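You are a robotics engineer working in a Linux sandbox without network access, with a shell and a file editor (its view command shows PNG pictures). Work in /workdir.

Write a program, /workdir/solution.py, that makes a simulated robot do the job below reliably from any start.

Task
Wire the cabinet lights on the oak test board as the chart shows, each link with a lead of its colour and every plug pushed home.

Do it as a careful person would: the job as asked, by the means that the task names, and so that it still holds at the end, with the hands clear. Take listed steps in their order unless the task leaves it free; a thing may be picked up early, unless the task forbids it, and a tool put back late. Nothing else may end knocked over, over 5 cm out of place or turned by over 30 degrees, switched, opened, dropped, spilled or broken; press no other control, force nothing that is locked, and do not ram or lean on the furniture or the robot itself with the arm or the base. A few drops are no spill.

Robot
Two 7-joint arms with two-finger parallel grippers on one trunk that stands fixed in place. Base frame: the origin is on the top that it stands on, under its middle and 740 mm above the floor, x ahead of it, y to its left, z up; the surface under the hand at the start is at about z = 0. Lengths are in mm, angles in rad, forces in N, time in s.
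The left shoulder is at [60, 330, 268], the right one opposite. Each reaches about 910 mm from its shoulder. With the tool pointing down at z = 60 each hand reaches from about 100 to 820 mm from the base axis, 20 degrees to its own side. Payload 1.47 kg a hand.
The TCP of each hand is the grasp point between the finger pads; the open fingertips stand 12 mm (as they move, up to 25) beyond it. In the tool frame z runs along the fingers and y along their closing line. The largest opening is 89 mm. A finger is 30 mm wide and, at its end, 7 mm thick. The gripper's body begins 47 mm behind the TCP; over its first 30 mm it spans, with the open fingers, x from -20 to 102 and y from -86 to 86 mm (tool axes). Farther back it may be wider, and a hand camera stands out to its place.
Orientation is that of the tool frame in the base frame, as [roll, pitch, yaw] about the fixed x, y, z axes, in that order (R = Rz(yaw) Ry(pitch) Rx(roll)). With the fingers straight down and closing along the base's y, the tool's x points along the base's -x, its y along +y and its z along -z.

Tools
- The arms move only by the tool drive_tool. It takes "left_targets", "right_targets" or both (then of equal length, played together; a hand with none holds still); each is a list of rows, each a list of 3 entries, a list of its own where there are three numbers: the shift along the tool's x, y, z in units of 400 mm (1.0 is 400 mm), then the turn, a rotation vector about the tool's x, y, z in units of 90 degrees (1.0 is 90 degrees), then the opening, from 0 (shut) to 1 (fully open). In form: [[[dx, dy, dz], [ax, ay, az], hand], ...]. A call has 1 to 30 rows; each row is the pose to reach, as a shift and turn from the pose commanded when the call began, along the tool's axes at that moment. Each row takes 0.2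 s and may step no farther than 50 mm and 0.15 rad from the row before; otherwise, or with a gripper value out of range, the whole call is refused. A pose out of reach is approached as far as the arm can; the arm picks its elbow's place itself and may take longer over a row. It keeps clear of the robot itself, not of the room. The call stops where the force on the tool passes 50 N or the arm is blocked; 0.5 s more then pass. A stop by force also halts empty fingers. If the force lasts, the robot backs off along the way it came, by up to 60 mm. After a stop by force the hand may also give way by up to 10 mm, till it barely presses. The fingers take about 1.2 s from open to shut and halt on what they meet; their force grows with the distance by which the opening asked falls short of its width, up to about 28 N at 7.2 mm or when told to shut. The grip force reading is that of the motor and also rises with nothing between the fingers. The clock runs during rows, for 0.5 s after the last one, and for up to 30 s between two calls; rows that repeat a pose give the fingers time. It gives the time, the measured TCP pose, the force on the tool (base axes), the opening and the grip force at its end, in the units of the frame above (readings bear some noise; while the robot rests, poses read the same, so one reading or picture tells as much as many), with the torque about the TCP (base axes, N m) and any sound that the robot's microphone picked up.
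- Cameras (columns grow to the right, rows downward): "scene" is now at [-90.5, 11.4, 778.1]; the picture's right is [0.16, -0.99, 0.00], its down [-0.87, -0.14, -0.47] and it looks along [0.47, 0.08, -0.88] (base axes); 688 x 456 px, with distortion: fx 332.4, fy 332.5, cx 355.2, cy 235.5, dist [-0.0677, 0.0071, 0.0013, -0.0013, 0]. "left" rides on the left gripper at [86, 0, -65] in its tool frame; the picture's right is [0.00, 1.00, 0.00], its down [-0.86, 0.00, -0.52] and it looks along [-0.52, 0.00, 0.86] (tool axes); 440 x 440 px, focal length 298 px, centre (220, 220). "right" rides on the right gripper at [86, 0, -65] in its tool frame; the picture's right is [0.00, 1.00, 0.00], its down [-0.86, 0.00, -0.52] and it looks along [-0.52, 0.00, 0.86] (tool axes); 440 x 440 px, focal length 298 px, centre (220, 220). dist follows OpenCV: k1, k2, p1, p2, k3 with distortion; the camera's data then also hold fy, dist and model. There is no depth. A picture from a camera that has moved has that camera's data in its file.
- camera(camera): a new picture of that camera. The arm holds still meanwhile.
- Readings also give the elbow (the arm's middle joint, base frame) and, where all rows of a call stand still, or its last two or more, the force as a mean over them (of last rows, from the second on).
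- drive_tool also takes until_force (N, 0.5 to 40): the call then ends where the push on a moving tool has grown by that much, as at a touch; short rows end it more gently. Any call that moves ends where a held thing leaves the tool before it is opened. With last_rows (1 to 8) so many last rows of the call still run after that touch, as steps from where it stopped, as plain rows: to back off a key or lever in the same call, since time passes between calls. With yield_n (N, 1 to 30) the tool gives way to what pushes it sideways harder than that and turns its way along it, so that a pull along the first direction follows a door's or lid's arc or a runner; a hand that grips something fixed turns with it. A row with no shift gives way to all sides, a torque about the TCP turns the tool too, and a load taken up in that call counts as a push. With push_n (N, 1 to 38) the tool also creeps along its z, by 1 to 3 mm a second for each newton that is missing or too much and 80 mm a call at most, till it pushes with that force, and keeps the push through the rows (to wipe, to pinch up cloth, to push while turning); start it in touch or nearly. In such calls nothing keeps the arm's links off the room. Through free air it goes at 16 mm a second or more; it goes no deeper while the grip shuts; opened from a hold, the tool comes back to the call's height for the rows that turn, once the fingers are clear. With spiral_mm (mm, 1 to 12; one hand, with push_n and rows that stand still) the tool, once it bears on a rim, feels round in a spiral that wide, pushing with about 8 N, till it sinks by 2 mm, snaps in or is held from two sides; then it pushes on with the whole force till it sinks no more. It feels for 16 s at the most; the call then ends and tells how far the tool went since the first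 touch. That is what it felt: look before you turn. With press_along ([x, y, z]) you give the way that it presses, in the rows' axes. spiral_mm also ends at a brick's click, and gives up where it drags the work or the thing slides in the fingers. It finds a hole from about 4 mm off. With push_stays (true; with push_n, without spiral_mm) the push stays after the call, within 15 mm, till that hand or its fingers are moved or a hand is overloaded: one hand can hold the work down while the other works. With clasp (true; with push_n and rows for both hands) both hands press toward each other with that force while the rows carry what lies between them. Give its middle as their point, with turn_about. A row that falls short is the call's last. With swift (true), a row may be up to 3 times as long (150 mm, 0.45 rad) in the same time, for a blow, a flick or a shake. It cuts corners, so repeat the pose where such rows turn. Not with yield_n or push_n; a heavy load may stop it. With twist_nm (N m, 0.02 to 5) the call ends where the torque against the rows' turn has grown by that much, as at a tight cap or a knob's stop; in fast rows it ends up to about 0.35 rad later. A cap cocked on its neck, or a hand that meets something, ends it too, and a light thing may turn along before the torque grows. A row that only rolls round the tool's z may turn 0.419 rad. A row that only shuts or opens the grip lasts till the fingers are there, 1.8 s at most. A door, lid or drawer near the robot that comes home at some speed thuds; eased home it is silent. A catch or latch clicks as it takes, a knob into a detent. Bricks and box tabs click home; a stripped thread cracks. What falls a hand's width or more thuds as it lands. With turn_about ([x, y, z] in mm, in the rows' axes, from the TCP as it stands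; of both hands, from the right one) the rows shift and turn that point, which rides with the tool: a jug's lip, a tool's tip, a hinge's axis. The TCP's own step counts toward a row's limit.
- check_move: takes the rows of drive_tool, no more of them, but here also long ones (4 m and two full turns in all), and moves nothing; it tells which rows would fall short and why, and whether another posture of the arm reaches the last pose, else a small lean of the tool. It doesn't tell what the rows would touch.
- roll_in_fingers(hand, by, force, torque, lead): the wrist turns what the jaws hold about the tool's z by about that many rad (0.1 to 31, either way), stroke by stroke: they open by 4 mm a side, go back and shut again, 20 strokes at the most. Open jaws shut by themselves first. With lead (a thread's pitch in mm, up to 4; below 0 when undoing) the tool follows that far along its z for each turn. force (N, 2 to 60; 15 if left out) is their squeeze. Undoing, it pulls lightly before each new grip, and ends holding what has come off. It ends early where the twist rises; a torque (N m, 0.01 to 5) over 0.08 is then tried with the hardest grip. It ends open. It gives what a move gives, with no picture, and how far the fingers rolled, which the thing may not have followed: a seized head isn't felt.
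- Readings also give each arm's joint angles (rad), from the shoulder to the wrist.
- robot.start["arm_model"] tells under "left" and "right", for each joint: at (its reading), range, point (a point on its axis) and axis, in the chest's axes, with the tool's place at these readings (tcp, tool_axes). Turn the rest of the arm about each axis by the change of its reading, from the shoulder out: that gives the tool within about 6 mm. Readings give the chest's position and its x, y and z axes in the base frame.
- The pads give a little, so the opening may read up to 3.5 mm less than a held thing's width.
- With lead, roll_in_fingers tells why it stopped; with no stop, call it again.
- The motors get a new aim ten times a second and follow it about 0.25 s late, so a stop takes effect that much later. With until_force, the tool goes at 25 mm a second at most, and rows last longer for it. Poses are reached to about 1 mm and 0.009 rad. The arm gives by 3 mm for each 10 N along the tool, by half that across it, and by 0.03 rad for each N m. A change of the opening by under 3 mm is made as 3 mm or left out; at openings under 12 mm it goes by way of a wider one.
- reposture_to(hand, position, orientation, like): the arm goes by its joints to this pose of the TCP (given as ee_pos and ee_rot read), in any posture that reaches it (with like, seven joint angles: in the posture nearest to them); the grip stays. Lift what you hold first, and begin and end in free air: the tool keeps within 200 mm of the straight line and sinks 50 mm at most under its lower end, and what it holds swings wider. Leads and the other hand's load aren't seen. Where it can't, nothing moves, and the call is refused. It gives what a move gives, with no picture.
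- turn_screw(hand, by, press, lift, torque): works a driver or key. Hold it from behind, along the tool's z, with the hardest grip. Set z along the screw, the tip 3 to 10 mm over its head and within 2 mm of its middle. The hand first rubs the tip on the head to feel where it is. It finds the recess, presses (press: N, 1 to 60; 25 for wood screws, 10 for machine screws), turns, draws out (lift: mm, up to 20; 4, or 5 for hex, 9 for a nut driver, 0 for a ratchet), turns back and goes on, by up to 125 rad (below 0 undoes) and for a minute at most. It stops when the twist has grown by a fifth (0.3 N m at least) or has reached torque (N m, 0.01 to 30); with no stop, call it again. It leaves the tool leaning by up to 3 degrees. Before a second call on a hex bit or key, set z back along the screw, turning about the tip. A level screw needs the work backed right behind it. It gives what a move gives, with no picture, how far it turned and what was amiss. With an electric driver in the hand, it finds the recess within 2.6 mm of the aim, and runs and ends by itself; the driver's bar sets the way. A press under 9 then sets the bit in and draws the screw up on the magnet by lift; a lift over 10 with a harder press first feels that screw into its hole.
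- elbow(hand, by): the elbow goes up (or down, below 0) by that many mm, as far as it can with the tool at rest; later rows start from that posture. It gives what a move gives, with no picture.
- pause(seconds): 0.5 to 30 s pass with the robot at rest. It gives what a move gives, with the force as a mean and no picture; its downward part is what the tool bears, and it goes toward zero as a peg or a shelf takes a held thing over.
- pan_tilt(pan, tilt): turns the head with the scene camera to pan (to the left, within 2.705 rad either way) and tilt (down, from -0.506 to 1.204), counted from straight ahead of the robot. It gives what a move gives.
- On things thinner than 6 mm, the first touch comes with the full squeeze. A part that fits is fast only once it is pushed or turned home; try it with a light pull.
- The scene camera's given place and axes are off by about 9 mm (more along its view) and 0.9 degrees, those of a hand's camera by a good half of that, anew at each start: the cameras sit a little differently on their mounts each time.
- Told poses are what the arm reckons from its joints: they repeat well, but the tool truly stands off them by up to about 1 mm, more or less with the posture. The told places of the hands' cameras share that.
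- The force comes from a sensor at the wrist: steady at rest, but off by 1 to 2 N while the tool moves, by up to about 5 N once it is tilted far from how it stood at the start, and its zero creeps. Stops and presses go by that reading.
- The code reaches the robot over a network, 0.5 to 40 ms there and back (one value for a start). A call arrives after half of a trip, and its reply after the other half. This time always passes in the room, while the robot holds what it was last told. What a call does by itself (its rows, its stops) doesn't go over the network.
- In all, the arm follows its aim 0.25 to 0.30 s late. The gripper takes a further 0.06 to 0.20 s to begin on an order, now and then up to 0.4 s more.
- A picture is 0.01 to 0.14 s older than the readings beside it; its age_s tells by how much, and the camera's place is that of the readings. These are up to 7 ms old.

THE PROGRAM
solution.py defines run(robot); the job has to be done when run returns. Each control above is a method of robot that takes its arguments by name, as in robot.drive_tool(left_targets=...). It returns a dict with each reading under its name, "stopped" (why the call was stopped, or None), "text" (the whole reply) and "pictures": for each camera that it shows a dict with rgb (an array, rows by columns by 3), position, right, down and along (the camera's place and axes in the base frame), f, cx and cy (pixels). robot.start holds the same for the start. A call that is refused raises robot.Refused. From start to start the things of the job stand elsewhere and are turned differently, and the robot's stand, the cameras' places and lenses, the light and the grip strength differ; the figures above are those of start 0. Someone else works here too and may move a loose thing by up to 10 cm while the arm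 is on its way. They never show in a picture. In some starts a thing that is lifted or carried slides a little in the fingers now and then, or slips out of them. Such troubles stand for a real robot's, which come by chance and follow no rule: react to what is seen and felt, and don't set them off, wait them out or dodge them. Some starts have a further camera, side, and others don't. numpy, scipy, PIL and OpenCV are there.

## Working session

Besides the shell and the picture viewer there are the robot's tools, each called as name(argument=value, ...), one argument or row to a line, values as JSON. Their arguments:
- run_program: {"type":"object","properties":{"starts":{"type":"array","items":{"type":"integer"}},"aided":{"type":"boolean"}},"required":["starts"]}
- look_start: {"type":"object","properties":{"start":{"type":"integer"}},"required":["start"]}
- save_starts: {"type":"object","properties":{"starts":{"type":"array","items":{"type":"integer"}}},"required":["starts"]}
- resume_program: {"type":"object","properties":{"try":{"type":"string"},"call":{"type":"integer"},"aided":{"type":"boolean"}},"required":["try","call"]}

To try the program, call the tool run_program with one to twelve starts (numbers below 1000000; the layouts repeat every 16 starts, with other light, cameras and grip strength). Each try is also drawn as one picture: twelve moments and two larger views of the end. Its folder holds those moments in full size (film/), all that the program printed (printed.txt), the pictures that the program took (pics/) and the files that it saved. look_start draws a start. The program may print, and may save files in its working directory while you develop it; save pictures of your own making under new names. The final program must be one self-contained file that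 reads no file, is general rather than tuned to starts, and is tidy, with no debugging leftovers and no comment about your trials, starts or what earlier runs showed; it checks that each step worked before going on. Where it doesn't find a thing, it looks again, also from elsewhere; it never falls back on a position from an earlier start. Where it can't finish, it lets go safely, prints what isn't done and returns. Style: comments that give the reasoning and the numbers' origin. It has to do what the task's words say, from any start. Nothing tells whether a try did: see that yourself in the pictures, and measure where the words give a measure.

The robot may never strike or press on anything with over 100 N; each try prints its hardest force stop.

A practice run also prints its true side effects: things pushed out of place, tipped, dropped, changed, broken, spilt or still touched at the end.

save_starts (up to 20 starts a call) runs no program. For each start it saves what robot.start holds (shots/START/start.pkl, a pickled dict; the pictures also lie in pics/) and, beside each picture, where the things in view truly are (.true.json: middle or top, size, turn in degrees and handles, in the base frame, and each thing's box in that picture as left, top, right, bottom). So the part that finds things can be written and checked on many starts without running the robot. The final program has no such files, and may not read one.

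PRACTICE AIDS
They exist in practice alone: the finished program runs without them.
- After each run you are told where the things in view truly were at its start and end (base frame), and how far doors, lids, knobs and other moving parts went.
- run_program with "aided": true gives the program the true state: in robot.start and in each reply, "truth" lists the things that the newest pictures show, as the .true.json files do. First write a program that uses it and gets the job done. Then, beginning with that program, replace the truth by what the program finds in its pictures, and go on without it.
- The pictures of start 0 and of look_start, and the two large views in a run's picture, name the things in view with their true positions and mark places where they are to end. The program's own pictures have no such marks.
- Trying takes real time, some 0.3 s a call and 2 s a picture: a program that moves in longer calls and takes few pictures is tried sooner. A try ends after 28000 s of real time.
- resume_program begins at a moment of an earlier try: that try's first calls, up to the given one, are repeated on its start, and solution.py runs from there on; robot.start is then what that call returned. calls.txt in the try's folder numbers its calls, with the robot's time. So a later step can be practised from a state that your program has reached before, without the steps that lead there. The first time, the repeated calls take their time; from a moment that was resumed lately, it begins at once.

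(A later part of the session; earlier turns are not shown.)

```bash
cd /workdir && cat src/p4_plan.py src/p5_arms.py
```

```text
# ---------------------------------------------------------------------------
# Which plug is which, and which goes in next
# ---------------------------------------------------------------------------

NO_CORD = 35.0        # a traced cord costs 4 to 15; beyond this none was seen at all


class End:
    """One end of a lead: where its plug was last seen, and its socket once it is in."""

    def __init__(self, plug):
        self.colour, self.plug = plug.colour, plug
        self.other = self.socket = None
        self.cord = None          # its course, from this end on
        self.setbacks = 0
        self.parked = False
        self.pinned = False       # the fingers have found something lying over its plug

    def join(self, other, cord):
        self.other, self.cord, other.other, other.cord = other, cord, self, cord[::-1]

    def leg(self):
        """Its course from the pin's tip to where the lead's bend begins."""
        return np.vstack([self.plug.point(np.arange(28.0, -SLEEVE_END, -Trace.STEP)),
                          self.cord[:len(self.cord) * 2 // 5]])


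def pairings(items):
    """All ways to split some items into pairs."""
    if not items:
        yield []
    for k in range(1, len(items)):
        for rest in pairings([*items[1:k], *items[k + 1:]]):
            yield [(items[0], items[k])] + rest


def cords_between(views, plugs, heights):
    """For each two plugs, the cost and the course of a cord between them."""
    traces = [Trace(views, plug, z) for plug, z in zip(plugs, heights)]
    cords = {}
    for a, b in itertools.combinations(range(len(plugs)), 2):
        cost, course = traces[a].join(traces[b])
        cost = min(cost, NO_CORD)
        cords[a, b], cords[b, a] = (cost, course), (cost, course[::-1])
    return cords


def unlike_abreast(a, b):
    """How far two plugs are from lying side by side, pointing the same way."""
    along, across = heading(a.yaw + wrap(b.yaw - a.yaw) / 2) @ (b.xy - a.xy)
    return 3 * np.log1p(np.array([along / 3, (abs(across) - 60) / 3, wrap(b.yaw - a.yaw) / 0.04]) ** 2).sum()


def pair_up(views, plugs, count):
    """Join so many of the plugs of one colour into leads, and give their ends.

    Where two cords meet at a shallow angle, a picture can't tell whether they
    cross or only touch. It then counts that a lead laid out folded in two has
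    its plugs abreast, as far apart as its bend is wide: some 60 mm.
    """
    cords = cords_between(views, plugs, [BODY_RADIUS] * len(plugs))

    def cost(a, b):
        return cords[a, b][0] + unlike_abreast(plugs[a], plugs[b]) - 60 * (plugs[a].score + plugs[b].score)

    pairs = min((pairs for chosen in itertools.combinations(range(len(plugs)), count)
                 for pairs in pairings(chosen)), key=lambda pairs: sum(cost(*pair) for pair in pairs))
    ends = []
    for a, b in pairs:
        ends += End(plugs[a]), End(plugs[b])
        ends[-2].join(ends[-1], cords[a, b][1])
    return ends


def follow(views, ends, found):
    """Tell which of the plugs found is which loose end, all of one colour.

    A plug that lies as it lay is the same plug. Of those that have moved, the
    nearer is the likelier, and the cords have their say. An end that suits
    none of them is taken to be hidden where it was.
    """
    loose = [end for end in ends if end.socket is None]
    plugged = [end for end in ends if end.socket]
    cords = cords_between(views, found + [end.plug for end in plugged],
                          [BODY_RADIUS] * len(found) + [SOCKET_Z] * len(plugged))
    hidden = range(-max(1, len(loose) - len(found)), 0)

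    def unlikely(end, plug):
        moved = np.linalg.norm(plug.xy - end.plug.xy) + 20 * abs(wrap(plug.yaw - end.plug.yaw))
        return 6 * np.log1p((moved / 8) ** 2) - 60 * plug.score

    single = {(end, k): unlikely(end, plug) for end in loose for k, plug in enumerate(found)}
    fixed = {end: len(found) + k for k, end in enumerate(plugged)}

    def cost(index):
        return (sum(single.get((end, index[end]), -3.0) for end in loose)
                + sum(cords.get((index[end], index[end.other]), [NO_CORD])[0] for end in ends) / 2)

    index = min(({**fixed, **dict(zip(loose, choice))}
                 for choice in itertools.permutations([*range(len(found)), *hidden], len(loose))), key=cost)
    for end in loose:
        end.plug = found[index[end]] if index[end] >= 0 else Plug(end.colour, end.plug.xy, end.plug.yaw)
    for end in ends:
        end.cord = cords.get((index[end], index[end.other]), [NO_CORD, end.cord])[1]


def retrace(views, ends):
    """How the cords join some plugged ends of one colour, if plainly otherwise than was thought.

    Gives (end, end, course) for each lead then, else nothing.
    """
    cords = cords_between(views, [end.plug for end in ends], [SOCKET_Z] * len(ends))
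    thought = sum(cords[k, ends.index(end.other)][0] for k, end in enumerate(ends)) / 2
    cost, pairs = min((sum(cords[pair][0] for pair in pairs), pairs) for pairs in pairings(range(len(ends))))
    return [(ends[a], ends[b], cords[a, b][1]) for a, b in pairs if cost < thought - NO_CORD / 2]


def leads_of(ends):
    """One end of each lead."""
    return [end for end in ends if ends.index(end) < ends.index(end.other)]


def best_wiring(board, ends):
    """A socket for each end as the chart asks: the one it is in, else the nearest sideways.

    A long way drags a cord through the other leads. Counting the squares keeps
    the leads, and the two legs of each, in their order from left to right.
    """
    def cost(plan):
        return (sum(end.socket not in (None, socket) for end, socket in plan),
                sum((board.uv(end.plug.xy)[1] - SOCKET_V[socket]) ** 2 for end, socket in plan))

    wiring = {}
    for colour in COLOURS:
        mine = [end for lead in leads_of(ends) if lead.colour == colour for end in (lead, lead.other)]
        wiring.update(min((list(zip(mine, sum(turned, ())))
                           for links in itertools.permutations((a, b) for a, c, b in CHART if c == colour)
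                           for turned in itertools.product(*((link, link[::-1]) for link in links))), key=cost))
    return wiring


def harm(board, ends, end, socket):
    """How badly plugging an end in now would bury or sweep each other loose plug, 0 to 1.

    Its cord will run straight out of the socket, and from there to its bend.
    """
    leg = np.vstack([end.plug.xy, end.cord[:len(end.cord) * 2 // 5]])
    lay = np.vstack([board.point(np.array([0.0, -85.0]), SOCKET_V[socket]), leg[-1]])
    swept = np.vstack([lay, leg[::-1]]).astype(np.float32)
    harms = {}
    for other in ends:
        if other is not end and other.socket is None:
            xy = other.plug.point(GRIP_AT)
            buried = np.clip((40 - distance_to_course(xy, lay)) / 20, 0, 1)
            passed = cv2.pointPolygonTest(swept, tuple(xy.tolist()), True) > 2 * BODY_RADIUS
            harms[other] = max(buried, 0.7 * passed)
    return harms


def folded(board, end, socket):
    """Where a loose end lies out of the way: beside its plugged partner, as the cord's bend wants it.

    45 mm to the side leaves room for the fingers between any two sockets.
    """
    v = SOCKET_V[end.other.socket]
    return Plug(end.colour, board.point(-48.0, v + 45.0 * np.sign(SOCKET_V[socket] - v)), board.yaw)


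def next_move(board, ends, wiring, hindered):
    """The end to take next, and a place to park it if it isn't to go in yet.

    The move that harms the other loose plugs least comes first: waiting only
    lessens the harm of the rest. Some links cross, so two ends can each be in
    the other's way; the one whose partner is in already then steps aside.
    """
    harms = {end: harm(board, ends, end, wiring[end]) for end in ends if end.socket is None}

    def trouble(end):
        return hindered[end] + 0.3 * end.setbacks

    def way(end):
        return abs(board.uv(end.plug.xy)[1] - SOCKET_V[wiring[end]])

    moves = [(sum(harms[end].values()) + trouble(end) + way(end) / 1000, end, None) for end in harms]
    for end in harms:
        spot = end.other.socket and not end.parked and folded(board, end, wiring[end])
        if spot and np.linalg.norm(spot.xy - end.plug.xy) > 20:
            in_way = [other for other in harms if harms[other].get(end, 0) > 0.3]
            moves += [(sum(harms[other].values()) - harms[other][end] + way(other) / 1000 + trouble(end) + 0.3,
                       end, spot) for other in in_way]
    return min(moves, key=lambda move: move[0])[1:]


# ---------------------------------------------------------------------------
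# Untangling
# ---------------------------------------------------------------------------

ELBOW_ROOM = 28.0     # between two legs: a finger at its opening takes 18.5 mm, the next plug 6.5


def gap(a, b, side=0):
    """How far leg a lies to the left of leg b, along the plug that lies farther back.

    Given a side (1 for left, -1 for right): how far it keeps to that side at least.
    """
    (right, on_b), (left, on_a) = side_of(a[4:13], b), side_of(b[4:13], a)
    gaps = -right if on_b.mean() >= on_a.mean() else left
    return (side * gaps).min() if side else gaps.mean()


def touching(a, b):
    return distance_to_course(np.vstack([a.leg(), a.cord, a.other.leg()]), b.cord).min() < 2 * CORD_RADIUS + 2


def unweave(a, b, found, wiring):
    """For two leads with these crossings, an end and the ends that it is to be lifted over.

    Leads that lie now over, now under each other are hooked; drawn apart, they
    would twist their loose plugs together. So the crossing nearest the plugs is
    undone, by its upper leg, till one lead lies wholly on top. That one is then
    lifted to its own side of the other. Gives None when nothing is left to do.
    """
    if not found:
        return None
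    if len({on_top for _, _, on_top in found}) > 1:
        firsts = {a: min(found), a.other: max(found),
                  b: min(found, key=lambda c: c[1]), b.other: max(found, key=lambda c: c[1])}
        pairs = [(p, q) for p in (a, a.other) for q in (b, b.other) if firsts[p] is firsts[q]]
        if not pairs:
            return None
        p, q = min(pairs, key=lambda pair: abs(gap(pair[0].leg(), pair[1].leg())))
        return (p, [q]) if firsts[p][2] else (q, [p])
    upper, lower = ((a, a.other), (b, b.other)) if found[0][2] else ((b, b.other), (a, a.other))
    side = np.sign(sum(SOCKET_V[wiring[p]] - SOCKET_V[wiring[q]] for p, q in zip(upper, lower)))
    for end in sorted(upper, key=lambda end: -side * gap(end.leg(), end.other.leg())):
        astray = [other for other in lower if side * gap(end.leg(), other.leg()) < 0]
        if astray:
            return end, astray
    return None


def swing(board, ends, end, sides, room=ELBOW_ROOM):
    """Where to lay an end so that its leg is on given sides of some legs, and stays so to the rest.

    sides holds (leg, 1 for its left or -1). The leg swings about the lead's
    bend. If a neighbour leaves no room, that one is to give way first; so this
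    gives the end to move, and its spot.
    """
    own = end.leg()
    others = [other for other in ends if other is not end and other.socket is None
              and not any(np.array_equal(other.leg(), leg) for leg, _ in sides)]
    kept = [(other.leg(), np.sign(gap(own, other.leg()))) for other in others]
    length, yaw = np.linalg.norm(end.plug.xy - own[-1]), np.arctan2(*(end.plug.xy - own[-1])[::-1])
    options = []
    for turn, stretch in itertools.product(np.arange(-0.9, 0.91, 0.03), (0.0, -20.0, 20.0)):
        spot = Plug(end.colour, own[-1] + (length + stretch) * heading(yaw + turn)[0], yaw + turn)
        if not board.covers(spot.xy, 36.0):
            leg = spot.point(np.arange(28.0, -length - stretch, -Trace.STEP))
            asked, lacking = (np.array([max(wanted - gap(leg, *other), 0) for other in group])
                              for group, wanted in ((sides, room), (kept, ELBOW_ROOM)))
            cost = 10 * asked @ asked + lacking @ lacking + 20 * abs(turn) + abs(stretch) / 2
            options.append((cost + 300 * cramped(spot.xy), spot, leg, lacking))
    _, spot, leg, lacking = min(options, key=lambda option: option[0])
    if lacking.max() > 4.0 and room == ELBOW_ROOM:
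        k = lacking.argmax()
        rest = [other for other in ends if other is not end]
        return swing(board, rest, others[k], [(leg, -kept[k][1])], ELBOW_ROOM + 8)
    return end, spot


# ---------------------------------------------------------------------------
# Room for the fingers
# ---------------------------------------------------------------------------

FINGER_HALF = 16.0                # half a finger's width
FINGER_REACH = 25.0               # the tips stand so far beyond the TCP when nearly shut
# A finger's thickness at some heights over its tip, from its outline in a picture.
FINGER_HEIGHTS, FINGER_THICKNESS = (0, 18, 20, 40, 47, 58), (7, 7, 11, 11, 16, 25)
# Gripped so far behind its middle, a plug goes home with the fingers 5 mm off the module.
GRIP_AT = -7.0
BODY_OPENING, CORD_OPENING = 23.0, 16.0
WRIST_TURN = 2.1                  # the last joint's 3.05, less the arm's own yaw of up to 0.9
SHOULDERS = np.array([[60.0, 330.0], [60.0, -330.0]])
HANGING = 60.0                    # so much of a plugged cord is too high for a fingertip to pass over


def cramped(xy, room=240.0):
    """By how much a place is too near a shoulder: the folded arm would swing its elbow out sideways."""
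    return max(room - np.linalg.norm(SHOULDERS - xy[:2], axis=1).min(), 0.0)


class Grip:
    """A place for the fingers on a lead: the TCP, the yaw and the opening to come with."""

    def __init__(self, xy, yaw, opening, along):
        self.xy, self.yaw, self.opening = np.asarray(xy, float), wrap(yaw), opening
        self.along = along            # how far ahead of the plug's middle
        # The wrist can't turn all the way round, so it may take the lead the other way about.
        self.backwards = abs(self.yaw) > WRIST_TURN
        self.hand_yaw = wrap(self.yaw + np.pi * self.backwards)

    def points(self, along, across):
        ahead, left = heading(self.yaw)
        return self.xy + np.multiply.outer(along, ahead) + np.multiply.outer(across, left)

    def count_within(self, points, half):
        """How many points lie along the fingers, up to half a width off the middle."""
        along, across = heading(self.yaw) @ (points - self.xy).T
        return int(((np.abs(along) < FINGER_HALF + CORD_RADIUS) & (np.abs(across) < half)).sum())


def body_grip(plug, along=GRIP_AT, askew=0.0):
    """Fingers that come askew open wider, and turn the plug their way as they shut."""
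    return Grip(plug.point(along), plug.yaw + askew, BODY_OPENING + 2 * BODY_HALF * abs(np.sin(askew)), along)


def cord_grips(plug, cord):
    """Grips on the sleeve and on the cord up to its middle."""
    course = np.vstack([plug.point(np.arange(-4.0, -SLEEVE_END, -Trace.STEP)), cord[:len(cord) // 2]])
    grips = []
    for k in range(7, len(course) - 3):
        dx, dy = course[k - 3] - course[k + 3]
        grips.append(Grip(course[k - 3:k + 4].mean(0), np.arctan2(dy, dx), CORD_OPENING, -4.0 - k * Trace.STEP))
    return grips


def blocked(board, ends, grip):
    """Whether the fingers would meet the board, a module, or a plug that is in or its hanging cord."""
    def outline(z):
        half = grip.opening / 2 + np.interp(z, FINGER_HEIGHTS, FINGER_THICKNESS)
        along, across = np.meshgrid(np.linspace(-FINGER_HALF, FINGER_HALF, 7), np.linspace(-half, half, 13))
        return grip.points(along.ravel(), across.ravel())

    if board.covers(outline(BOARD_TOP), 2.0).any() or board.covers(outline(MODULE_TOP), 2.0 - BOARD_LIP).any():
        return True
    u, v = board.uv(outline(SOCKET_Z + BODY_RADIUS))
    for end in ends:
        if end.socket:
            if ((u > -BODY_HALF - SLEEVE_END) & (np.abs(v - SOCKET_V[end.socket]) < BODY_RADIUS + 2.5)).any():
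                return True
            # A cord that only grazes a finger's back is brushed aside.
            if grip.count_within(end.cord[:int(HANGING / Trace.STEP)], grip.opening / 2 + FINGER_THICKNESS[0]):
                return True
    return False


def clutter(views, board, ends, end, grip, margin=1.0):
    """Roughly how many mm² of other leads lie where the fingers come down, or between them."""
    half = grip.opening / 2 + FINGER_THICKNESS[0] + margin
    along, across = np.meshgrid(np.arange(-FINGER_HALF - margin, FINGER_HALF + margin, 1.5),
                                np.arange(-half, half, 1.5))
    xy = grip.points(along.ravel(), across.ravel())
    xy = xy[~board.covers(xy, 8.0)]                       # the board's shadow is no cord
    own = np.minimum(distance_to_course(xy, end.plug.point(np.array([-BODY_HALF, 22.0]))) - BODY_RADIUS,
                     distance_to_course(xy, end.cord[:len(end.cord) // 2]) - CORD_RADIUS) < 4.0
    tints = tints_at(views, at_height(xy[~own], CORD_RADIUS))
    seen = 1.5 ** 2 * (np.max([tints[colour] for colour in COLOURS], 0) > 0.55).sum()
    # The traces also tell of cords that run along the lead itself.
    others = [o for o in ends if o is not end]
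    cords = np.vstack([o.cord[:len(o.cord) // 2] for o in others])
    plugs = np.vstack([o.plug.point(np.arange(-SLEEVE_END, BODY_HALF + 10, Trace.STEP)) for o in others])
    traced = Trace.STEP * (2 * CORD_RADIUS * grip.count_within(cords, half + CORD_RADIUS)
                           + 2 * BODY_RADIUS * grip.count_within(plugs, half + BODY_RADIUS - 2))
    return max(seen, traced)


def lies_by_plug(ends, end, grip):
    """Whether a finger would come down on the body of another loose plug."""
    return any(grip.count_within(o.plug.point(np.arange(-BODY_HALF, BODY_HALF + 1, 4)),
                                 grip.opening / 2 + FINGER_THICKNESS[0] + BODY_RADIUS - 1)
               for o in ends if o is not end and o.socket is None)


# ---------------------------------------------------------------------------
# The arms
# ---------------------------------------------------------------------------

class Setback(Exception):
    """A step didn't come off; the table has to be looked at again."""


class Arms:
    """The robot, with its latest readings and the sounds heard."""

    def __init__(self, robot):
        self.robot, self.readings = robot, robot.start
        self.snaps = self.pops = 0
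        self.hands = Hand(self, "left"), Hand(self, "right")

    def call(self, control, **arguments):
        """Use a control, and listen: a plug snaps as it goes home and pops as it comes out."""
        try:
            reply = getattr(self.robot, control)(**arguments)
        except self.robot.Refused as refusal:
            raise Setback(f"{control} was refused: {refusal}")
        for line in reply["text"].splitlines():
            if line.startswith("heard"):
                self.snaps += line.count("snap")
                self.pops += line.count("pop")
        return reply

    def drive(self, courses, **options):
        """Play each hand's list of poses together. Gives why it stopped, or None."""
        count = max(len(poses) for poses in courses.values())
        for first in range(0, count, 30):
            rows = {hand.name + "_targets": hand.rows([poses[min(k, len(poses) - 1)]
                                                       for k in range(first, min(first + 30, count))])
                    for hand, poses in courses.items()}
            self.readings = self.call("drive_tool", **rows, **options)
            if self.readings["stopped"]:
                return self.readings["stopped"]
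        return None

    def travel(self, routes, step=45.0, **options):
        """Take the hands through free air, each along its (place, axes) waypoints."""
        for _ in range(2):
            stopped = self.drive({hand: hand.course(route, step) for hand, route in routes.items()}, **options)
            routes = {hand: route[-1:] for hand, route in routes.items() if not hand.is_at(*route[-1])}
            if not routes:
                return
            if stopped:
                break
        raise Setback(f"a hand didn't arrive ({stopped or 'out of reach'})")

    def set_fingers(self, hands, opening):
        for hand in hands:
            hand.asked = opening
        self.drive({hand: [(hand.place, hand.axes)] for hand in hands})


class Hand:
    """One arm with its gripper and its camera."""
    WIDEST = 89.0

    def __init__(self, arms, name):
        self.arms, self.name = arms, name
        self.side = 1 if name == "left" else -1
        self.asked = self.WIDEST  # the opening that the next rows ask for
        self.mount = None         # how its camera really sits
        self.board = None         # the board as this arm and camera reckon it

    def reading(self, name):
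        return np.array(self.arms.readings[f"{self.name}_{name}"], float)

    @property
    def place(self):
        return self.reading("ee_pos")

    @property
    def axes(self):
        return Rotation.from_euler("xyz", self.reading("ee_rot")).as_matrix()

    @property
    def opening(self):
        return float(self.reading("opening"))

    @property
    def joints(self):
        return self.reading("joint angles")

    def is_at(self, place, axes):
        return (np.linalg.norm(self.place - place) < 3.0
                and Rotation.from_matrix(self.axes.T @ axes).magnitude() < 0.03)

    def course(self, route, step):
        """Poses at most a step and 0.13 rad apart, from here through the waypoints."""
        poses = [(self.place, self.axes)]
        for place, axes in route:
            start, before = poses[-1]
            turn = Rotation.from_matrix(before.T @ axes).as_rotvec()
            count = int(max(np.linalg.norm(place - start) / step, np.linalg.norm(turn) / 0.13)) + 1
            poses += [(start + (place - start) * share, before @ Rotation.from_rotvec(turn * share).as_matrix())
                      for share in np.arange(1, count + 1) / count]
        return poses[1:]

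    def rows(self, poses):
        here, axes = self.place, self.axes
        return [[(axes.T @ (place - here) / 400).tolist(),
                 (Rotation.from_matrix(axes.T @ turned).as_rotvec() / (np.pi / 2)).tolist(),
                 self.asked / self.WIDEST] for place, turned in poses]

    def travel(self, *route, step=45.0):
        self.arms.travel({self: list(route)}, step)

    def draw(self, *route):
        """Travel with a lead in the fingers, and give up before it pulls hard on anything."""
        self.arms.travel({self: list(route)}, 20.0, until_force=7.0)

    def reaches(self, *route):
        """Whether the arm can follow these waypoints from here."""
        return "short" not in self.arms.call("check_move", **{self.name + "_targets": self.rows(route)})["text"]

    def take_posture(self, place, axes, joints):
        """Go to a pose by the joints, in the posture nearest to some angles."""
        self.arms.readings = self.arms.call(
            "reposture_to", hand=self.name, position=list(map(float, place)),
            orientation=Rotation.from_matrix(axes).as_euler("xyz").tolist(), like=list(joints))

    def set_fingers(self, opening):
        self.arms.set_fingers([self], opening)

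    def feel(self, poses, force):
        """Go through poses till something is touched. Gives whether it was."""
        return self.arms.drive({self: poses}, until_force=force) is not None

    def feel_to(self, place, axes, step, force):
        return self.feel(self.course([(place, axes)], step), force)

    def find_hole(self):
        """Feel round with the pin, which points to the camera's side, and push it in."""
        self.arms.drive({self: [(self.place, self.axes)] * 10}, push_n=25.0, press_along=[1, 0, 0], spiral_mm=5.0)

    def push_straight(self):
        """Push to the camera's side, giving way to all other sides.

        A stiff arm bends aside as it pushes, and that jams a pin in its socket.
        A plug's catch takes about 12 N.
        """
        self.arms.drive({self: [(self.place, self.axes)] * 15}, push_n=18.0, press_along=[1, 0, 0], yield_n=1.0)

    def picture(self):
        picture = self.arms.call("camera", camera=self.name)["pictures"][self.name]
        axes = np.stack([picture["right"], picture["down"], picture["along"]], 1)
        return View(picture["rgb"], np.array(picture["position"], float), axes,
                    (picture["f"], picture["cx"], picture["cy"]))

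    def calibrate(self, shots):
        """Fit the camera's mount to (picture, opening) pairs, the last taken here."""
        told = shots[-1][0]
        error, agreeing = fit_mount([(view.rgb, opening) for view, opening in shots], told.lens)
        place, axes = mount_pose(error)
        self.mount = error, told.axes.T @ (self.place + self.axes @ place - told.place), MOUNT_AXES.T @ axes
        return agreeing

    def look(self):
        """A picture with the camera's true pose, and the fingers masked."""
        view = self.picture()
        error, shift, turn = self.mount
        view.place, view.axes = view.place + view.axes @ shift, view.axes @ turn
        view.free = finger_mask(self.opening, error, view.lens, view.free.shape)
        return view
```

```bash
cd /workdir && cat src/p6_job.py
```

```text
# ---------------------------------------------------------------------------
# The job
# ---------------------------------------------------------------------------

HOVER_Z = 115.0       # the TCP's height for a close look: the fingers hide nothing near the plug
CARRY_Z = 80.0        # the fingertips clear the plugs that are in by 12 mm
SURVEY_Z, SURVEY_TILT = 340.0, 0.2        # a picture then spans 560 by 400 mm of the table
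HANDS_APART = 320.0   # two grippers side by side take 172 mm, and one may be turned or draw a plug aside
OVER_CORD = 4.7       # fingertips this high pass over a cord and still reach below a plug's axis
PLUG_WIDTHS = 9.5, 14.0                   # what the opening reads on a 13 mm body: the pads give
CORD_WIDTHS = 1.5, 4.5                    # and on a 4 mm cord; on the sleeve it reads 6 to 8
BEHIND_BODY = -2 * BODY_HALF - FINGER_HALF - 4        # the TCP's u when the fingers take a seated plug's sleeve
TIPS_AT_SOCKET = SOCKET_Z + FINGER_REACH - BODY_RADIUS        # the TCP's z with the tips just below its axis
MOST_STEPS, MOST_UNTANGLING_MOVES = 70, 12          # twelve plugs, and room for setbacks
# Joint angles with the elbow up. A hand sees the sockets only with its camera
# at the back, near an end of its last joint's range; it works with the camera
# in front, in the middle of that range.
CAMERA_BACK = (1.0, -0.5, -0.7, 2.2, -0.4, 1.5, -2.6)
CAMERA_FRONT = (0.3, -0.8, 0.0, 2.4, 0.0, 1.4, 0.3)


class Job:
    def __init__(self, robot):
        self.arms = Arms(robot)
        self.hands = self.arms.hands
        self.board, self.ends, self.views = None, [], []
        self.failed_grips = []
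        self.untangled = {}       # for two leads: how their plugs lay when nothing was left to undo
        self.untangling_moves = []
        self.unpressed = list(SOCKET_V)

    @property
    def plugged(self):
        return [end.socket for end in self.ends if end.socket]

    # -- Looking ------------------------------------------------------------

    def look_from(self, places, axes):
        """A picture from each hand, the left one at the first place."""
        for hand in self.hands:
            hand.asked = Hand.WIDEST
        self.arms.travel({hand: [(np.array(place), axes)] * 2 for hand, place in zip(self.hands, places)})
        if min(hand.opening for hand in self.hands) < Hand.WIDEST - 3:
            self.arms.set_fingers(self.hands, Hand.WIDEST)
        return [hand.look() for hand in self.hands]

    def calibrate(self):
        """Fit both cameras' mounts, with light wood behind the black fingers."""
        for x, y, tilt in ((320.0, 200.0, 0.5), (300.0, 280.0, 0.5), (270.0, 180.0, 0.3)):
            poses = {hand: (np.array([x, hand.side * y, 250.0]), tool_axes(np.pi, tilt)) for hand in self.hands}
            for hand in self.hands:
                if hand.joints[6] > 0:
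                    hand.take_posture(*poses[hand], CAMERA_BACK)
            self.arms.travel({hand: [pose] for hand, pose in poses.items()})
            shots = {hand: [] for hand in self.hands}
            for opening in (27.0, 53.0, Hand.WIDEST):
                self.arms.set_fingers(self.hands, opening)
                for hand in self.hands:
                    shots[hand].append((hand.picture(), hand.opening))
            if min([hand.calibrate(shots[hand]) for hand in self.hands]) > 0.7:
                return

    def locate_board(self):
        """Find the board from high up, then let each hand sight its sockets from near."""
        views = []
        for x, y, spread in ((383, 0, 230), (420, 0, 160), (330, 120, 170), (330, -120, 170)):
            views += self.look_from([(x, y + spread, 320.0), (x, y - spread, 320.0)], tool_axes(np.pi, 0.3))
            board = find_board(views)
            if board and self.sight_sockets(board):
                return
        raise Setback("the board wasn't found")

    def sight_sockets(self, board):
        stops = [self.look_from([at_height(board.point(-45.0, v), 95.0) for v in pair],
                                tool_axes(board.yaw + np.pi, -0.3))
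                 for pair in ((20.0, -350.0), (175.0, -173.0), (336.0, -40.0))]
        # The two arms reckon the same place up to 3 mm apart, so each keeps its own.
        self.board = fit_board(sum(stops, []), board, 18.0, 3.5)
        for hand, views in zip(self.hands, zip(*stops)):
            hand.board = self.board and fit_board(views, self.board, 4.0, 2.5)
        return all(hand.board for hand in self.hands)

    def straighten(self, hand, place, axes):
        """Take an arm to a pose by its joints, if its elbow or wrist has wandered off.

        Straight moves would swing such an elbow far out, and a wall may be there.
        """
        if (np.abs(hand.joints - CAMERA_FRONT)[[2, 4, 6]] > (0.55, 0.8, 1.5)).any():
            if hand.place[2] < 170.0:         # on this way the tool may sink by 50 mm
                hand.travel((at_height(hand.place[:2], 170.0), hand.axes))
            hand.take_posture(place, axes, CAMERA_FRONT)

    def survey(self):
        """Look over the table, and from further places while a plug or socket isn't seen."""
        self.views, axes = [], tool_axes(0.0, SURVEY_TILT)
        for u, v, spread in ((-156, -10, 225), (-156, 130, 250), (-156, -100, 250), (-120, 0, 165)):
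            places = [at_height(self.board.point(u, v + hand.side * spread), SURVEY_Z) for hand in self.hands]
            for hand, place in sorted(zip(self.hands, places), key=lambda p: p[0].side * p[0].place[1]):
                self.straighten(hand, place, axes)
            self.views += [paint(view, self.board) for view in self.look_from(places, axes)]
            all_seen = self.check_sockets()
            found = {colour: distinct([plug for view in self.views
                                       for plug in find_plugs(view, self.board, colour, self.plugged)])
                     for colour in COLOURS}
            wanted = {colour: sum(c == colour and name not in self.plugged
                                  for name, c in SOCKET_COLOUR.items()) for colour in COLOURS}
            # Two cords side by side can score up to 0.7.
            if all_seen and all(sum(plug.score > 0.75 for plug in found[c]) >= wanted[c] for c in COLOURS):
                break
        for colour in COLOURS:
            ends, plugs = [end for end in self.ends if end.colour == colour], found[colour][:wanted[colour] + 1]
            if ends:
                follow(self.views, ends, plugs)
            elif len(plugs) >= wanted[colour]:
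                self.ends += pair_up(self.views, plugs, wanted[colour])
            else:
                raise Setback(f"a {colour} plug wasn't found")

    def check_sockets(self):
        """Strike off plugs that have left their sockets. Gives whether all were in view."""
        filled = {end: socket_filled(self.views, self.board, end.socket) for end in self.ends if end.socket}
        for end, seen in filled.items():
            if seen is False:
                print(f"The plug has come out of {end.socket}.")
                end.socket = None
        return None not in filled.values()

    def hand_for(self, *places):
        return self.hands[int(np.mean(places, 0)[1] < 0)]

    def go_over(self, hand, pose, places):
        """Take a hand to a pose, and the other out of its way to some places."""
        idle = self.hands[hand is self.hands[0]]
        aside = idle.place
        aside[1] = idle.side * max(idle.side * aside[1], HANDS_APART - min(hand.side * p[1] for p in places))
        self.arms.travel({hand: [pose] * 2, idle: [(aside, idle.axes)]})

    def hover(self, *places):
        """Bring the nearer hand over the first of the places where it is to work."""
        hand = self.hand_for(*places)
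        hand.asked = BODY_OPENING
        u, v = self.board.uv(places[0])
        # 80 mm from the modules, the camera looks down their fronts.
        pose = at_height(self.board.point(min(u - 15.0, -80.0), v), HOVER_Z), tool_axes(self.board.yaw)
        self.go_over(hand, pose, places)
        return hand

    def look_round(self, xy):
        """Near pictures of a place from the right, the left, behind and before it."""
        hand, views = self.hand_for(xy), []
        for dx, dy, tilt in ((30, -90, 0.0), (30, 90, 0.0), (-50, 0, 0.0), (90, 0, -0.2)):
            pose = at_height(xy + [dx, dy], 170.0), tool_axes(0.0, tilt)
            if not cramped(pose[0], 150.0) and hand.reaches(pose):
                self.go_over(hand, pose, [pose[0]])
                views.append(paint(hand.look(), self.board))
        return views

    def look_closely(self, hand, end):
        """Place an end's plug anew from near. Gives the picture."""
        view = paint(hand.look(), self.board)
        plug = fit_plug(view, end.colour, end.plug.xy, end.plug.yaw + np.linspace(-0.3, 0.3, 5))
        if plug.score < 0.5:
            raise Setback("the plug isn't where it was")
        end.plug = plug
        return view

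    # -- Taking hold --------------------------------------------------------

    def hindrance(self, views, end, grip, margin=1.0):
        if blocked(self.board, self.ends, grip) or lies_by_plug(self.ends, end, grip):
            return np.inf
        failures = sum(np.linalg.norm(grip.xy - xy) < 8 for xy in self.failed_grips)
        return clutter(views, self.board, self.ends, end, grip, margin) + 300 * failures + 15 * cramped(grip.xy)

    def proper_grips(self, views, end):
        """The grips from which an end's plug can be pushed home, with what speaks against each."""
        grips = {}
        for along, askew in itertools.product((GRIP_AT, GRIP_AT - 3, GRIP_AT - 6), (0, 0.2, -0.2, 0.4, -0.4)):
            grip = body_grip(end.plug, along, askew)
            grips[grip] = (np.inf if grip.backwards
                           else self.hindrance(views, end, grip) + 15 * (GRIP_AT - along) + 300 * abs(askew))
        return grips

    def best_in_reach(self, hand, grips):
        """Of grips with their costs, the cheapest that a hand can make from where it hovers."""
        for grip in sorted(grips, key=grips.get)[:6]:
            if grips[grip] < np.inf and hand.reaches(*[(at_height(grip.xy, z), tool_axes(grip.hand_yaw))
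                                                       for z in (CARRY_Z, FINGER_REACH)]):
                return grip
        return None

    def come_down(self, hand, grip):
        """Set the fingertips down lightly. Gives how high over the table they stand."""
        axes = tool_axes(grip.hand_yaw)
        hand.asked = grip.opening
        hand.travel((at_height(grip.xy, CARRY_Z + 10), axes), (at_height(grip.xy, FINGER_REACH + 21), axes), step=30.0)
        heights = np.r_[np.arange(18.0, 5.0, -3), np.arange(4.5, -4.1, -1.2)]
        hand.feel([(at_height(grip.xy, FINGER_REACH + z), axes) for z in heights], 3.0)
        return hand.place[2] - FINGER_REACH

    def take_plug(self, hand, end, grip):
        """Shut the fingers on a plug's body. Gives the TCP's height over its axis.

        With a cord under a fingertip or caught beside the plug, they take it
        by its upper part instead, just over the cord.
        """
        height = self.come_down(hand, grip)
        if height < 2.0:
            hand.set_fingers(0.0)
            if hand.opening < PLUG_WIDTHS[1]:
                return self.require_plug(hand)
            hand.set_fingers(grip.opening)
        if height < OVER_CORD + 1.0:
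            hand.travel((at_height(hand.place[:2], FINGER_REACH + OVER_CORD), hand.axes))
            hand.set_fingers(0.0)
            if hand.opening < PLUG_WIDTHS[1]:
                return self.require_plug(hand) - 1.0      # it may lie on the cord
        end.pinned = True
        raise Setback("something lies over the plug")

    def require_plug(self, hand):
        if hand.opening < PLUG_WIDTHS[0]:
            raise Setback("the fingers have no plug between them")
        return hand.place[2] - BODY_RADIUS

    def let_go(self, hand, opening=BODY_OPENING):
        hand.set_fingers(opening)
        hand.travel((at_height(hand.place[:2], HOVER_Z), hand.axes), step=25.0)

    # -- Making room --------------------------------------------------------

    def slack(self, end, grip, xy):
        """How much cord is to spare towards the other end, with this grip at a place."""
        rest = CORD_LENGTH + SLEEVE_END + grip.along
        return rest - np.linalg.norm(xy - end.other.plug.point(-SLEEVE_END)) - 2 * SOCKET_Z

    def free_spot(self, hand, end, grip):
        """A free patch of the table near the hand, for the plug in it."""
        yaw = self.board.yaw if not grip.backwards else grip.yaw - np.sign(grip.yaw) * np.pi / 2
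        spots = [Plug(end.colour, self.board.point(u, self.board.uv(hand.place)[1] + dv), yaw)
                 for u in (-70.0, -90.0, -115.0, -140.0, -170.0, -200.0) for dv in np.arange(-90.0, 91, 15)]

        def cost(spot):
            crowd = min(self.hindrance(self.views, end, body_grip(spot), 7.0), 2000)
            taut = max(-self.slack(end, grip, spot.point(grip.along)), 0)
            return crowd + 20 * taut + 0.7 * np.linalg.norm(spot.xy - hand.place[:2]) + 100 * cramped(spot.xy)

        return min(spots, key=cost)

    def lay_down(self, hand, end, grip, spot, z):
        """Carry the plug in the hand to a spot at the height z, and lay it there."""
        xy, axes = spot.point(grip.along), tool_axes(spot.yaw + np.pi * grip.backwards)
        end.plug = spot
        hand.draw((at_height(hand.place[:2], z), hand.axes), (at_height(xy, z), axes),
                  (at_height(xy, FINGER_REACH + 12), axes))
        hand.feel([(at_height(xy, FINGER_REACH + h), axes) for h in np.arange(10.0, -0.1, -2)], 3.0)
        self.let_go(hand, grip.opening)

    def best_pull(self, end, grip, longest):
        """The shift of a grip, back along its lead or somewhat aside, that frees the plug most."""
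        def cost(length, turn, shift):
            xy = grip.xy + shift
            if self.slack(end, grip, xy) < 0 or blocked(self.board, self.ends, Grip(xy, grip.yaw, grip.opening, 0)):
                return np.inf
            way = [body_grip(Plug(end.colour, end.plug.xy + share * shift, end.plug.yaw)) for share in (0.5, 1.0)]
            crowd = sum(min(self.hindrance(self.views, end, stop, 5.0), 600) for stop in way) / 2
            return crowd - 6 * length + 150 * abs(turn) + 50 * cramped(xy)

        pulls = [(length, turn, -length * heading(grip.yaw + turn)[0])
                 for length in np.linspace(15.0, longest, 6) for turn in np.arange(-1.5, 1.6, 0.5)]
        best = min(pulls, key=lambda pull: cost(*pull))
        return best[2] * (cost(*best) < np.inf)

    def pull_clear(self, hand, end, views):
        """Draw a plug out from where it can't be gripped, by its tail, its sleeve or its cord."""
        plug = end.plug
        grips = [body_grip(plug, along) for along in (-18.0, -23.0)] + cord_grips(plug, end.cord)
        grip = self.best_in_reach(hand, {grip: 3 * self.hindrance(views, end, grip) - 0.5 * grip.along
                                         for grip in grips})
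        if grip is None:
            raise Setback("there is no room to take the lead anywhere")
        self.failed_grips.append(grip.xy)
        near_plug = grip.along > -SLEEVE_END - FINGER_HALF - 5
        if self.come_down(hand, grip) > (OVER_CORD + 1.0 if near_plug else 2.0):
            raise Setback("the fingers came down on something")
        hand.set_fingers(0.0)
        if not CORD_WIDTHS[0] < hand.opening < (PLUG_WIDTHS if near_plug else CORD_WIDTHS)[1]:
            raise Setback("the fingers haven't the lead alone")
        rigid = hand.opening > CORD_WIDTHS[1]
        shift = self.best_pull(end, grip, 35.0 if rigid else 65.0 + 15 * min(end.setbacks, 3))
        start, axes = hand.place, hand.axes
        end.pinned = False
        hand.draw((start + [0, 0, 5.0], axes), (start + np.r_[shift, 5.0], axes))
        plug.xy = plug.xy + shift
        if rigid:
            self.lay_down(hand, end, grip, self.free_spot(hand, end, grip), FINGER_REACH + 21)
        else:
            self.let_go(hand, grip.opening)

    def untangling_move(self, wiring):
        """An end and a spot for it, if two loose leads are hooked or on the wrong sides of each other."""
        loose = [end for end in leads_of(self.ends) if not end.socket and not end.other.socket]
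        for a, b in itertools.combinations(loose, 2):
            plugs = np.array([end.plug.xy for end in (a, a.other, b, b.other)])
            known = np.abs(plugs - self.untangled.get((a, b), np.inf)).max() < 20.0
            if known or not touching(a, b) or len(self.untangling_moves) >= MOST_UNTANGLING_MOVES:
                continue
            near = np.argsort(distance_to_course(a.cord, b.cord))[:12]
            views = self.look_round((a.cord[near].min(0) + a.cord[near].max(0)) / 2)
            move = len(views) > 1 and unweave(a, b, crossings(cord_profile(views, a), cord_profile(views, b)), wiring)
            if move:
                end, over = move
                moved, spot = swing(self.board, self.ends, end,
                                    [(other.leg(), -np.sign(gap(end.leg(), other.leg()))) for other in over])
                if self.untangling_moves.count((moved, move)) < 2:        # what twice didn't help won't a third time
                    self.untangling_moves.append((moved, move))
                    return moved, spot
            self.untangled[a, b] = plugs
        return None

    # -- Plugging in --------------------------------------------------------

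    def move_plug(self, end, socket, spot):
        """Take an end's plug to its socket, or to a spot on the table if one is given."""
        hand = self.hover(end.plug.xy, spot.xy if spot else self.board.socket(socket))
        views = [self.look_closely(hand, end)] + self.views
        grip = None if end.pinned else self.best_in_reach(hand, self.proper_grips(views, end))
        if grip is None:
            self.pull_clear(hand, end, views)
            return
        over_axis = self.take_plug(hand, end, grip)
        if spot:
            # Beside its plugged partner it goes low, not to snare cords; else high, to clear other plugs.
            end.parked = bool(end.other.socket)
            self.lay_down(hand, end, grip, spot, FINGER_REACH + 21 if end.parked else CARRY_Z)
            return
        self.carry(hand, end, socket, grip, over_axis)
        self.plug_in(hand, end, socket, grip)

    def carry(self, hand, end, socket, grip, over_axis):
        """Bring the pin 8 mm before its socket, by a low way in front of the plugs that are in."""
        board, v = hand.board, SOCKET_V[socket]
        axes = tool_axes(board.yaw)
        touch = grip.along - BODY_HALF - PIN_LENGTH[end.colour]
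        u, v_here = board.uv(hand.place)
        try:
            hand.draw((at_height(hand.place[:2], CARRY_Z), hand.axes),
                      (at_height(board.point(min(u, -70.0), v_here + np.clip(v - v_here, -20, 20)), CARRY_Z), hand.axes),
                      (at_height(board.point(-70.0, v), CARRY_Z), axes),
                      (at_height(board.point(touch - 8, v), SOCKET_Z + over_axis), axes))
        finally:
            end.plug = Plug(end.colour, hand.place[:2], board.yaw)
        self.require_plug(hand)

    def plug_in(self, hand, end, socket, grip):
        """Feel the pin to the module, find the hole and push till the plug snaps in."""
        board, snaps = hand.board, self.arms.snaps
        home = at_height(board.point(grip.along - BODY_HALF + 2, SOCKET_V[socket]), hand.place[2])
        hand.feel_to(home, tool_axes(board.yaw), 1.2, 3.0)
        touched = hand.place
        hand.find_hole()
        if self.arms.snaps == snaps and (hand.place - touched)[:2] @ board.into < 4.0:
            self.draw_back(hand, end, grip)
            raise Setback("the pin didn't find its hole")
        end.socket = socket
        end.plug = Plug(end.colour, self.board.point(-BODY_HALF, SOCKET_V[socket]), self.board.yaw)
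        if self.arms.snaps == snaps:          # the smooth body has slid in the fingers
            self.press(hand, end)
        self.let_go(hand)
        if self.arms.snaps == snaps:
            self.unplug(end)
            raise Setback("the plug didn't snap in")

    def straddle(self, hand, socket, u, z):
        """Feel the open fingers down on both sides of a plug that is in, till the TCP is at z."""
        hand.feel_to(at_height(hand.board.point(u, SOCKET_V[socket]), z), tool_axes(hand.board.yaw), 6.0, 4.0)
        if hand.place[2] > TIPS_AT_SOCKET + 2.0 or hand.board.uv(hand.place)[0] > u + 4.0:
            raise Setback(f"the fingers met something before {socket}")

    def press(self, hand, end):
        """Push a plug that stands in its socket by its sleeve: the fingers can't slide past the body.

        With the TCP on the plug's axis, the push doesn't tip the hand.
        """
        for u in (BEHIND_BODY, BEHIND_BODY - 6, BEHIND_BODY - 12):
            if hand.asked == 0.0:
                hand.set_fingers(CORD_OPENING + 2)
            self.straddle(hand, end.socket, u, SOCKET_Z + 3.0)
            hand.set_fingers(0.0)
            if hand.opening < PLUG_WIDTHS[0]:
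                break
        if hand.opening < CORD_WIDTHS[0]:
            socket, end.socket = end.socket, None
            raise Setback(f"there is no plug in {socket}")
        hand.push_straight()

    def draw_back(self, hand, end, grip):
        """Draw the plug in the hand straight out from a module, and lay it on the table."""
        end.socket = None
        hand.travel((hand.place - np.r_[25 * hand.board.into, 0], hand.axes), step=5.0)
        hand.draw((at_height(hand.board.point(-75.0, hand.board.uv(hand.place)[1]), CARRY_Z), hand.axes))
        self.lay_down(hand, end, grip, self.free_spot(hand, end, grip), CARRY_Z)

    # -- Checking -----------------------------------------------------------

    def over_socket(self, socket, u):
        """Bring the nearer hand over a plug that is in."""
        hand = self.hand_for(self.board.socket(socket))
        hand.asked = BODY_OPENING
        xy = hand.board.point(u, SOCKET_V[socket])
        self.go_over(hand, (at_height(xy, CARRY_Z), tool_axes(hand.board.yaw)), [xy])
        return hand

    def unplug(self, end):
        grip = body_grip(end.plug)
        hand = self.over_socket(end.socket, grip.along - BODY_HALF)
        self.straddle(hand, end.socket, grip.along - BODY_HALF, TIPS_AT_SOCKET)
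        hand.set_fingers(0.0)
        self.require_plug(hand)
        self.draw_back(hand, end, grip)

    def press_all(self):
        """A tug on its cord can slip a plug out of its catch without a sound, so each gets a last push."""
        while self.unpressed:
            pops, end = self.arms.pops, next(end for end in self.ends if end.socket == self.unpressed[0])
            hand = self.over_socket(end.socket, BEHIND_BODY)
            self.press(hand, end)
            self.let_go(hand)
            if self.arms.pops > pops:
                self.unpressed = list(SOCKET_V)
                raise Setback("a plug was heard to come out")
            self.unpressed.pop(0)

    def joined_as_thought(self):
        """Trace the cords between the sockets, and where in doubt again from near."""
        for colour in COLOURS:
            ends = [end for end in self.ends if end.colour == colour]
            if retrace(self.views, ends):
                near = self.look_round(np.vstack([end.cord for end in ends]).mean(0))
                for a, b, cord in retrace(near + self.views, ends):
                    a.join(b, cord)
        wiring = best_wiring(self.board, self.ends)
        return all(end.socket == wiring[end] for end in self.ends)

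    # -- The whole ----------------------------------------------------------

    def step(self):
        """Look over the table and do the next thing. Gives whether all is done."""
        self.survey()
        if len(self.plugged) == len(SOCKET_V) and self.joined_as_thought():
            done = not self.unpressed
            self.press_all()
            return done
        self.unpressed = list(SOCKET_V)
        wiring = best_wiring(self.board, self.ends)
        for end in self.ends:
            if end.socket not in (None, wiring[end]):
                print(f"The wrong lead is in {end.socket}.")
                self.unplug(end)
                return False
        hindered = {end: min(min(self.proper_grips(self.views, end).values()) / 800 + end.pinned, 0.6)
                    for end in self.ends if not end.socket}
        end, spot = self.untangling_move(wiring) or next_move(self.board, self.ends, wiring, hindered)
        try:
            self.move_plug(end, wiring[end], spot)
        except Setback as setback:
            end.setbacks += 1
            raise Setback(f"{wiring[end]}: {setback}")
        return False

    def clear_hands(self):
        """Put down what a hand holds, in front of the board, and lift the hands."""
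        for hand in self.hands:
            if hand.asked == 0.0 and hand.opening > CORD_WIDTHS[0]:
                u, v = self.board.uv(hand.place)
                xy = self.board.point(min(u, -65.0), v)
                hand.feel(hand.course([(at_height(xy, z), hand.axes) for z in (hand.place[2], FINGER_REACH)], 5.0), 5.0)
            if hand.place[2] < HOVER_Z - 5:
                self.let_go(hand, max(BODY_OPENING, min(hand.opening + 6, Hand.WIDEST)))

    def work(self):
        for _ in range(MOST_STEPS):
            try:
                if self.hands[1].board is None:
                    self.calibrate()
                    self.locate_board()
                if self.step():
                    print("All links are plugged as the chart shows.")
                    return
            except Setback as setback:
                print(f"Setback: {setback}.")
                with contextlib.suppress(Setback):
                    self.clear_hands()
        empty = [socket for socket in SOCKET_V if socket not in self.plugged]
        print("Not done. " + ("Sockets still empty: " if empty else "Plugs not checked: ")
              + ", ".join(empty or self.unpressed or SOCKET_V) + ".")


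def run(robot):
    Job(robot).work()
```

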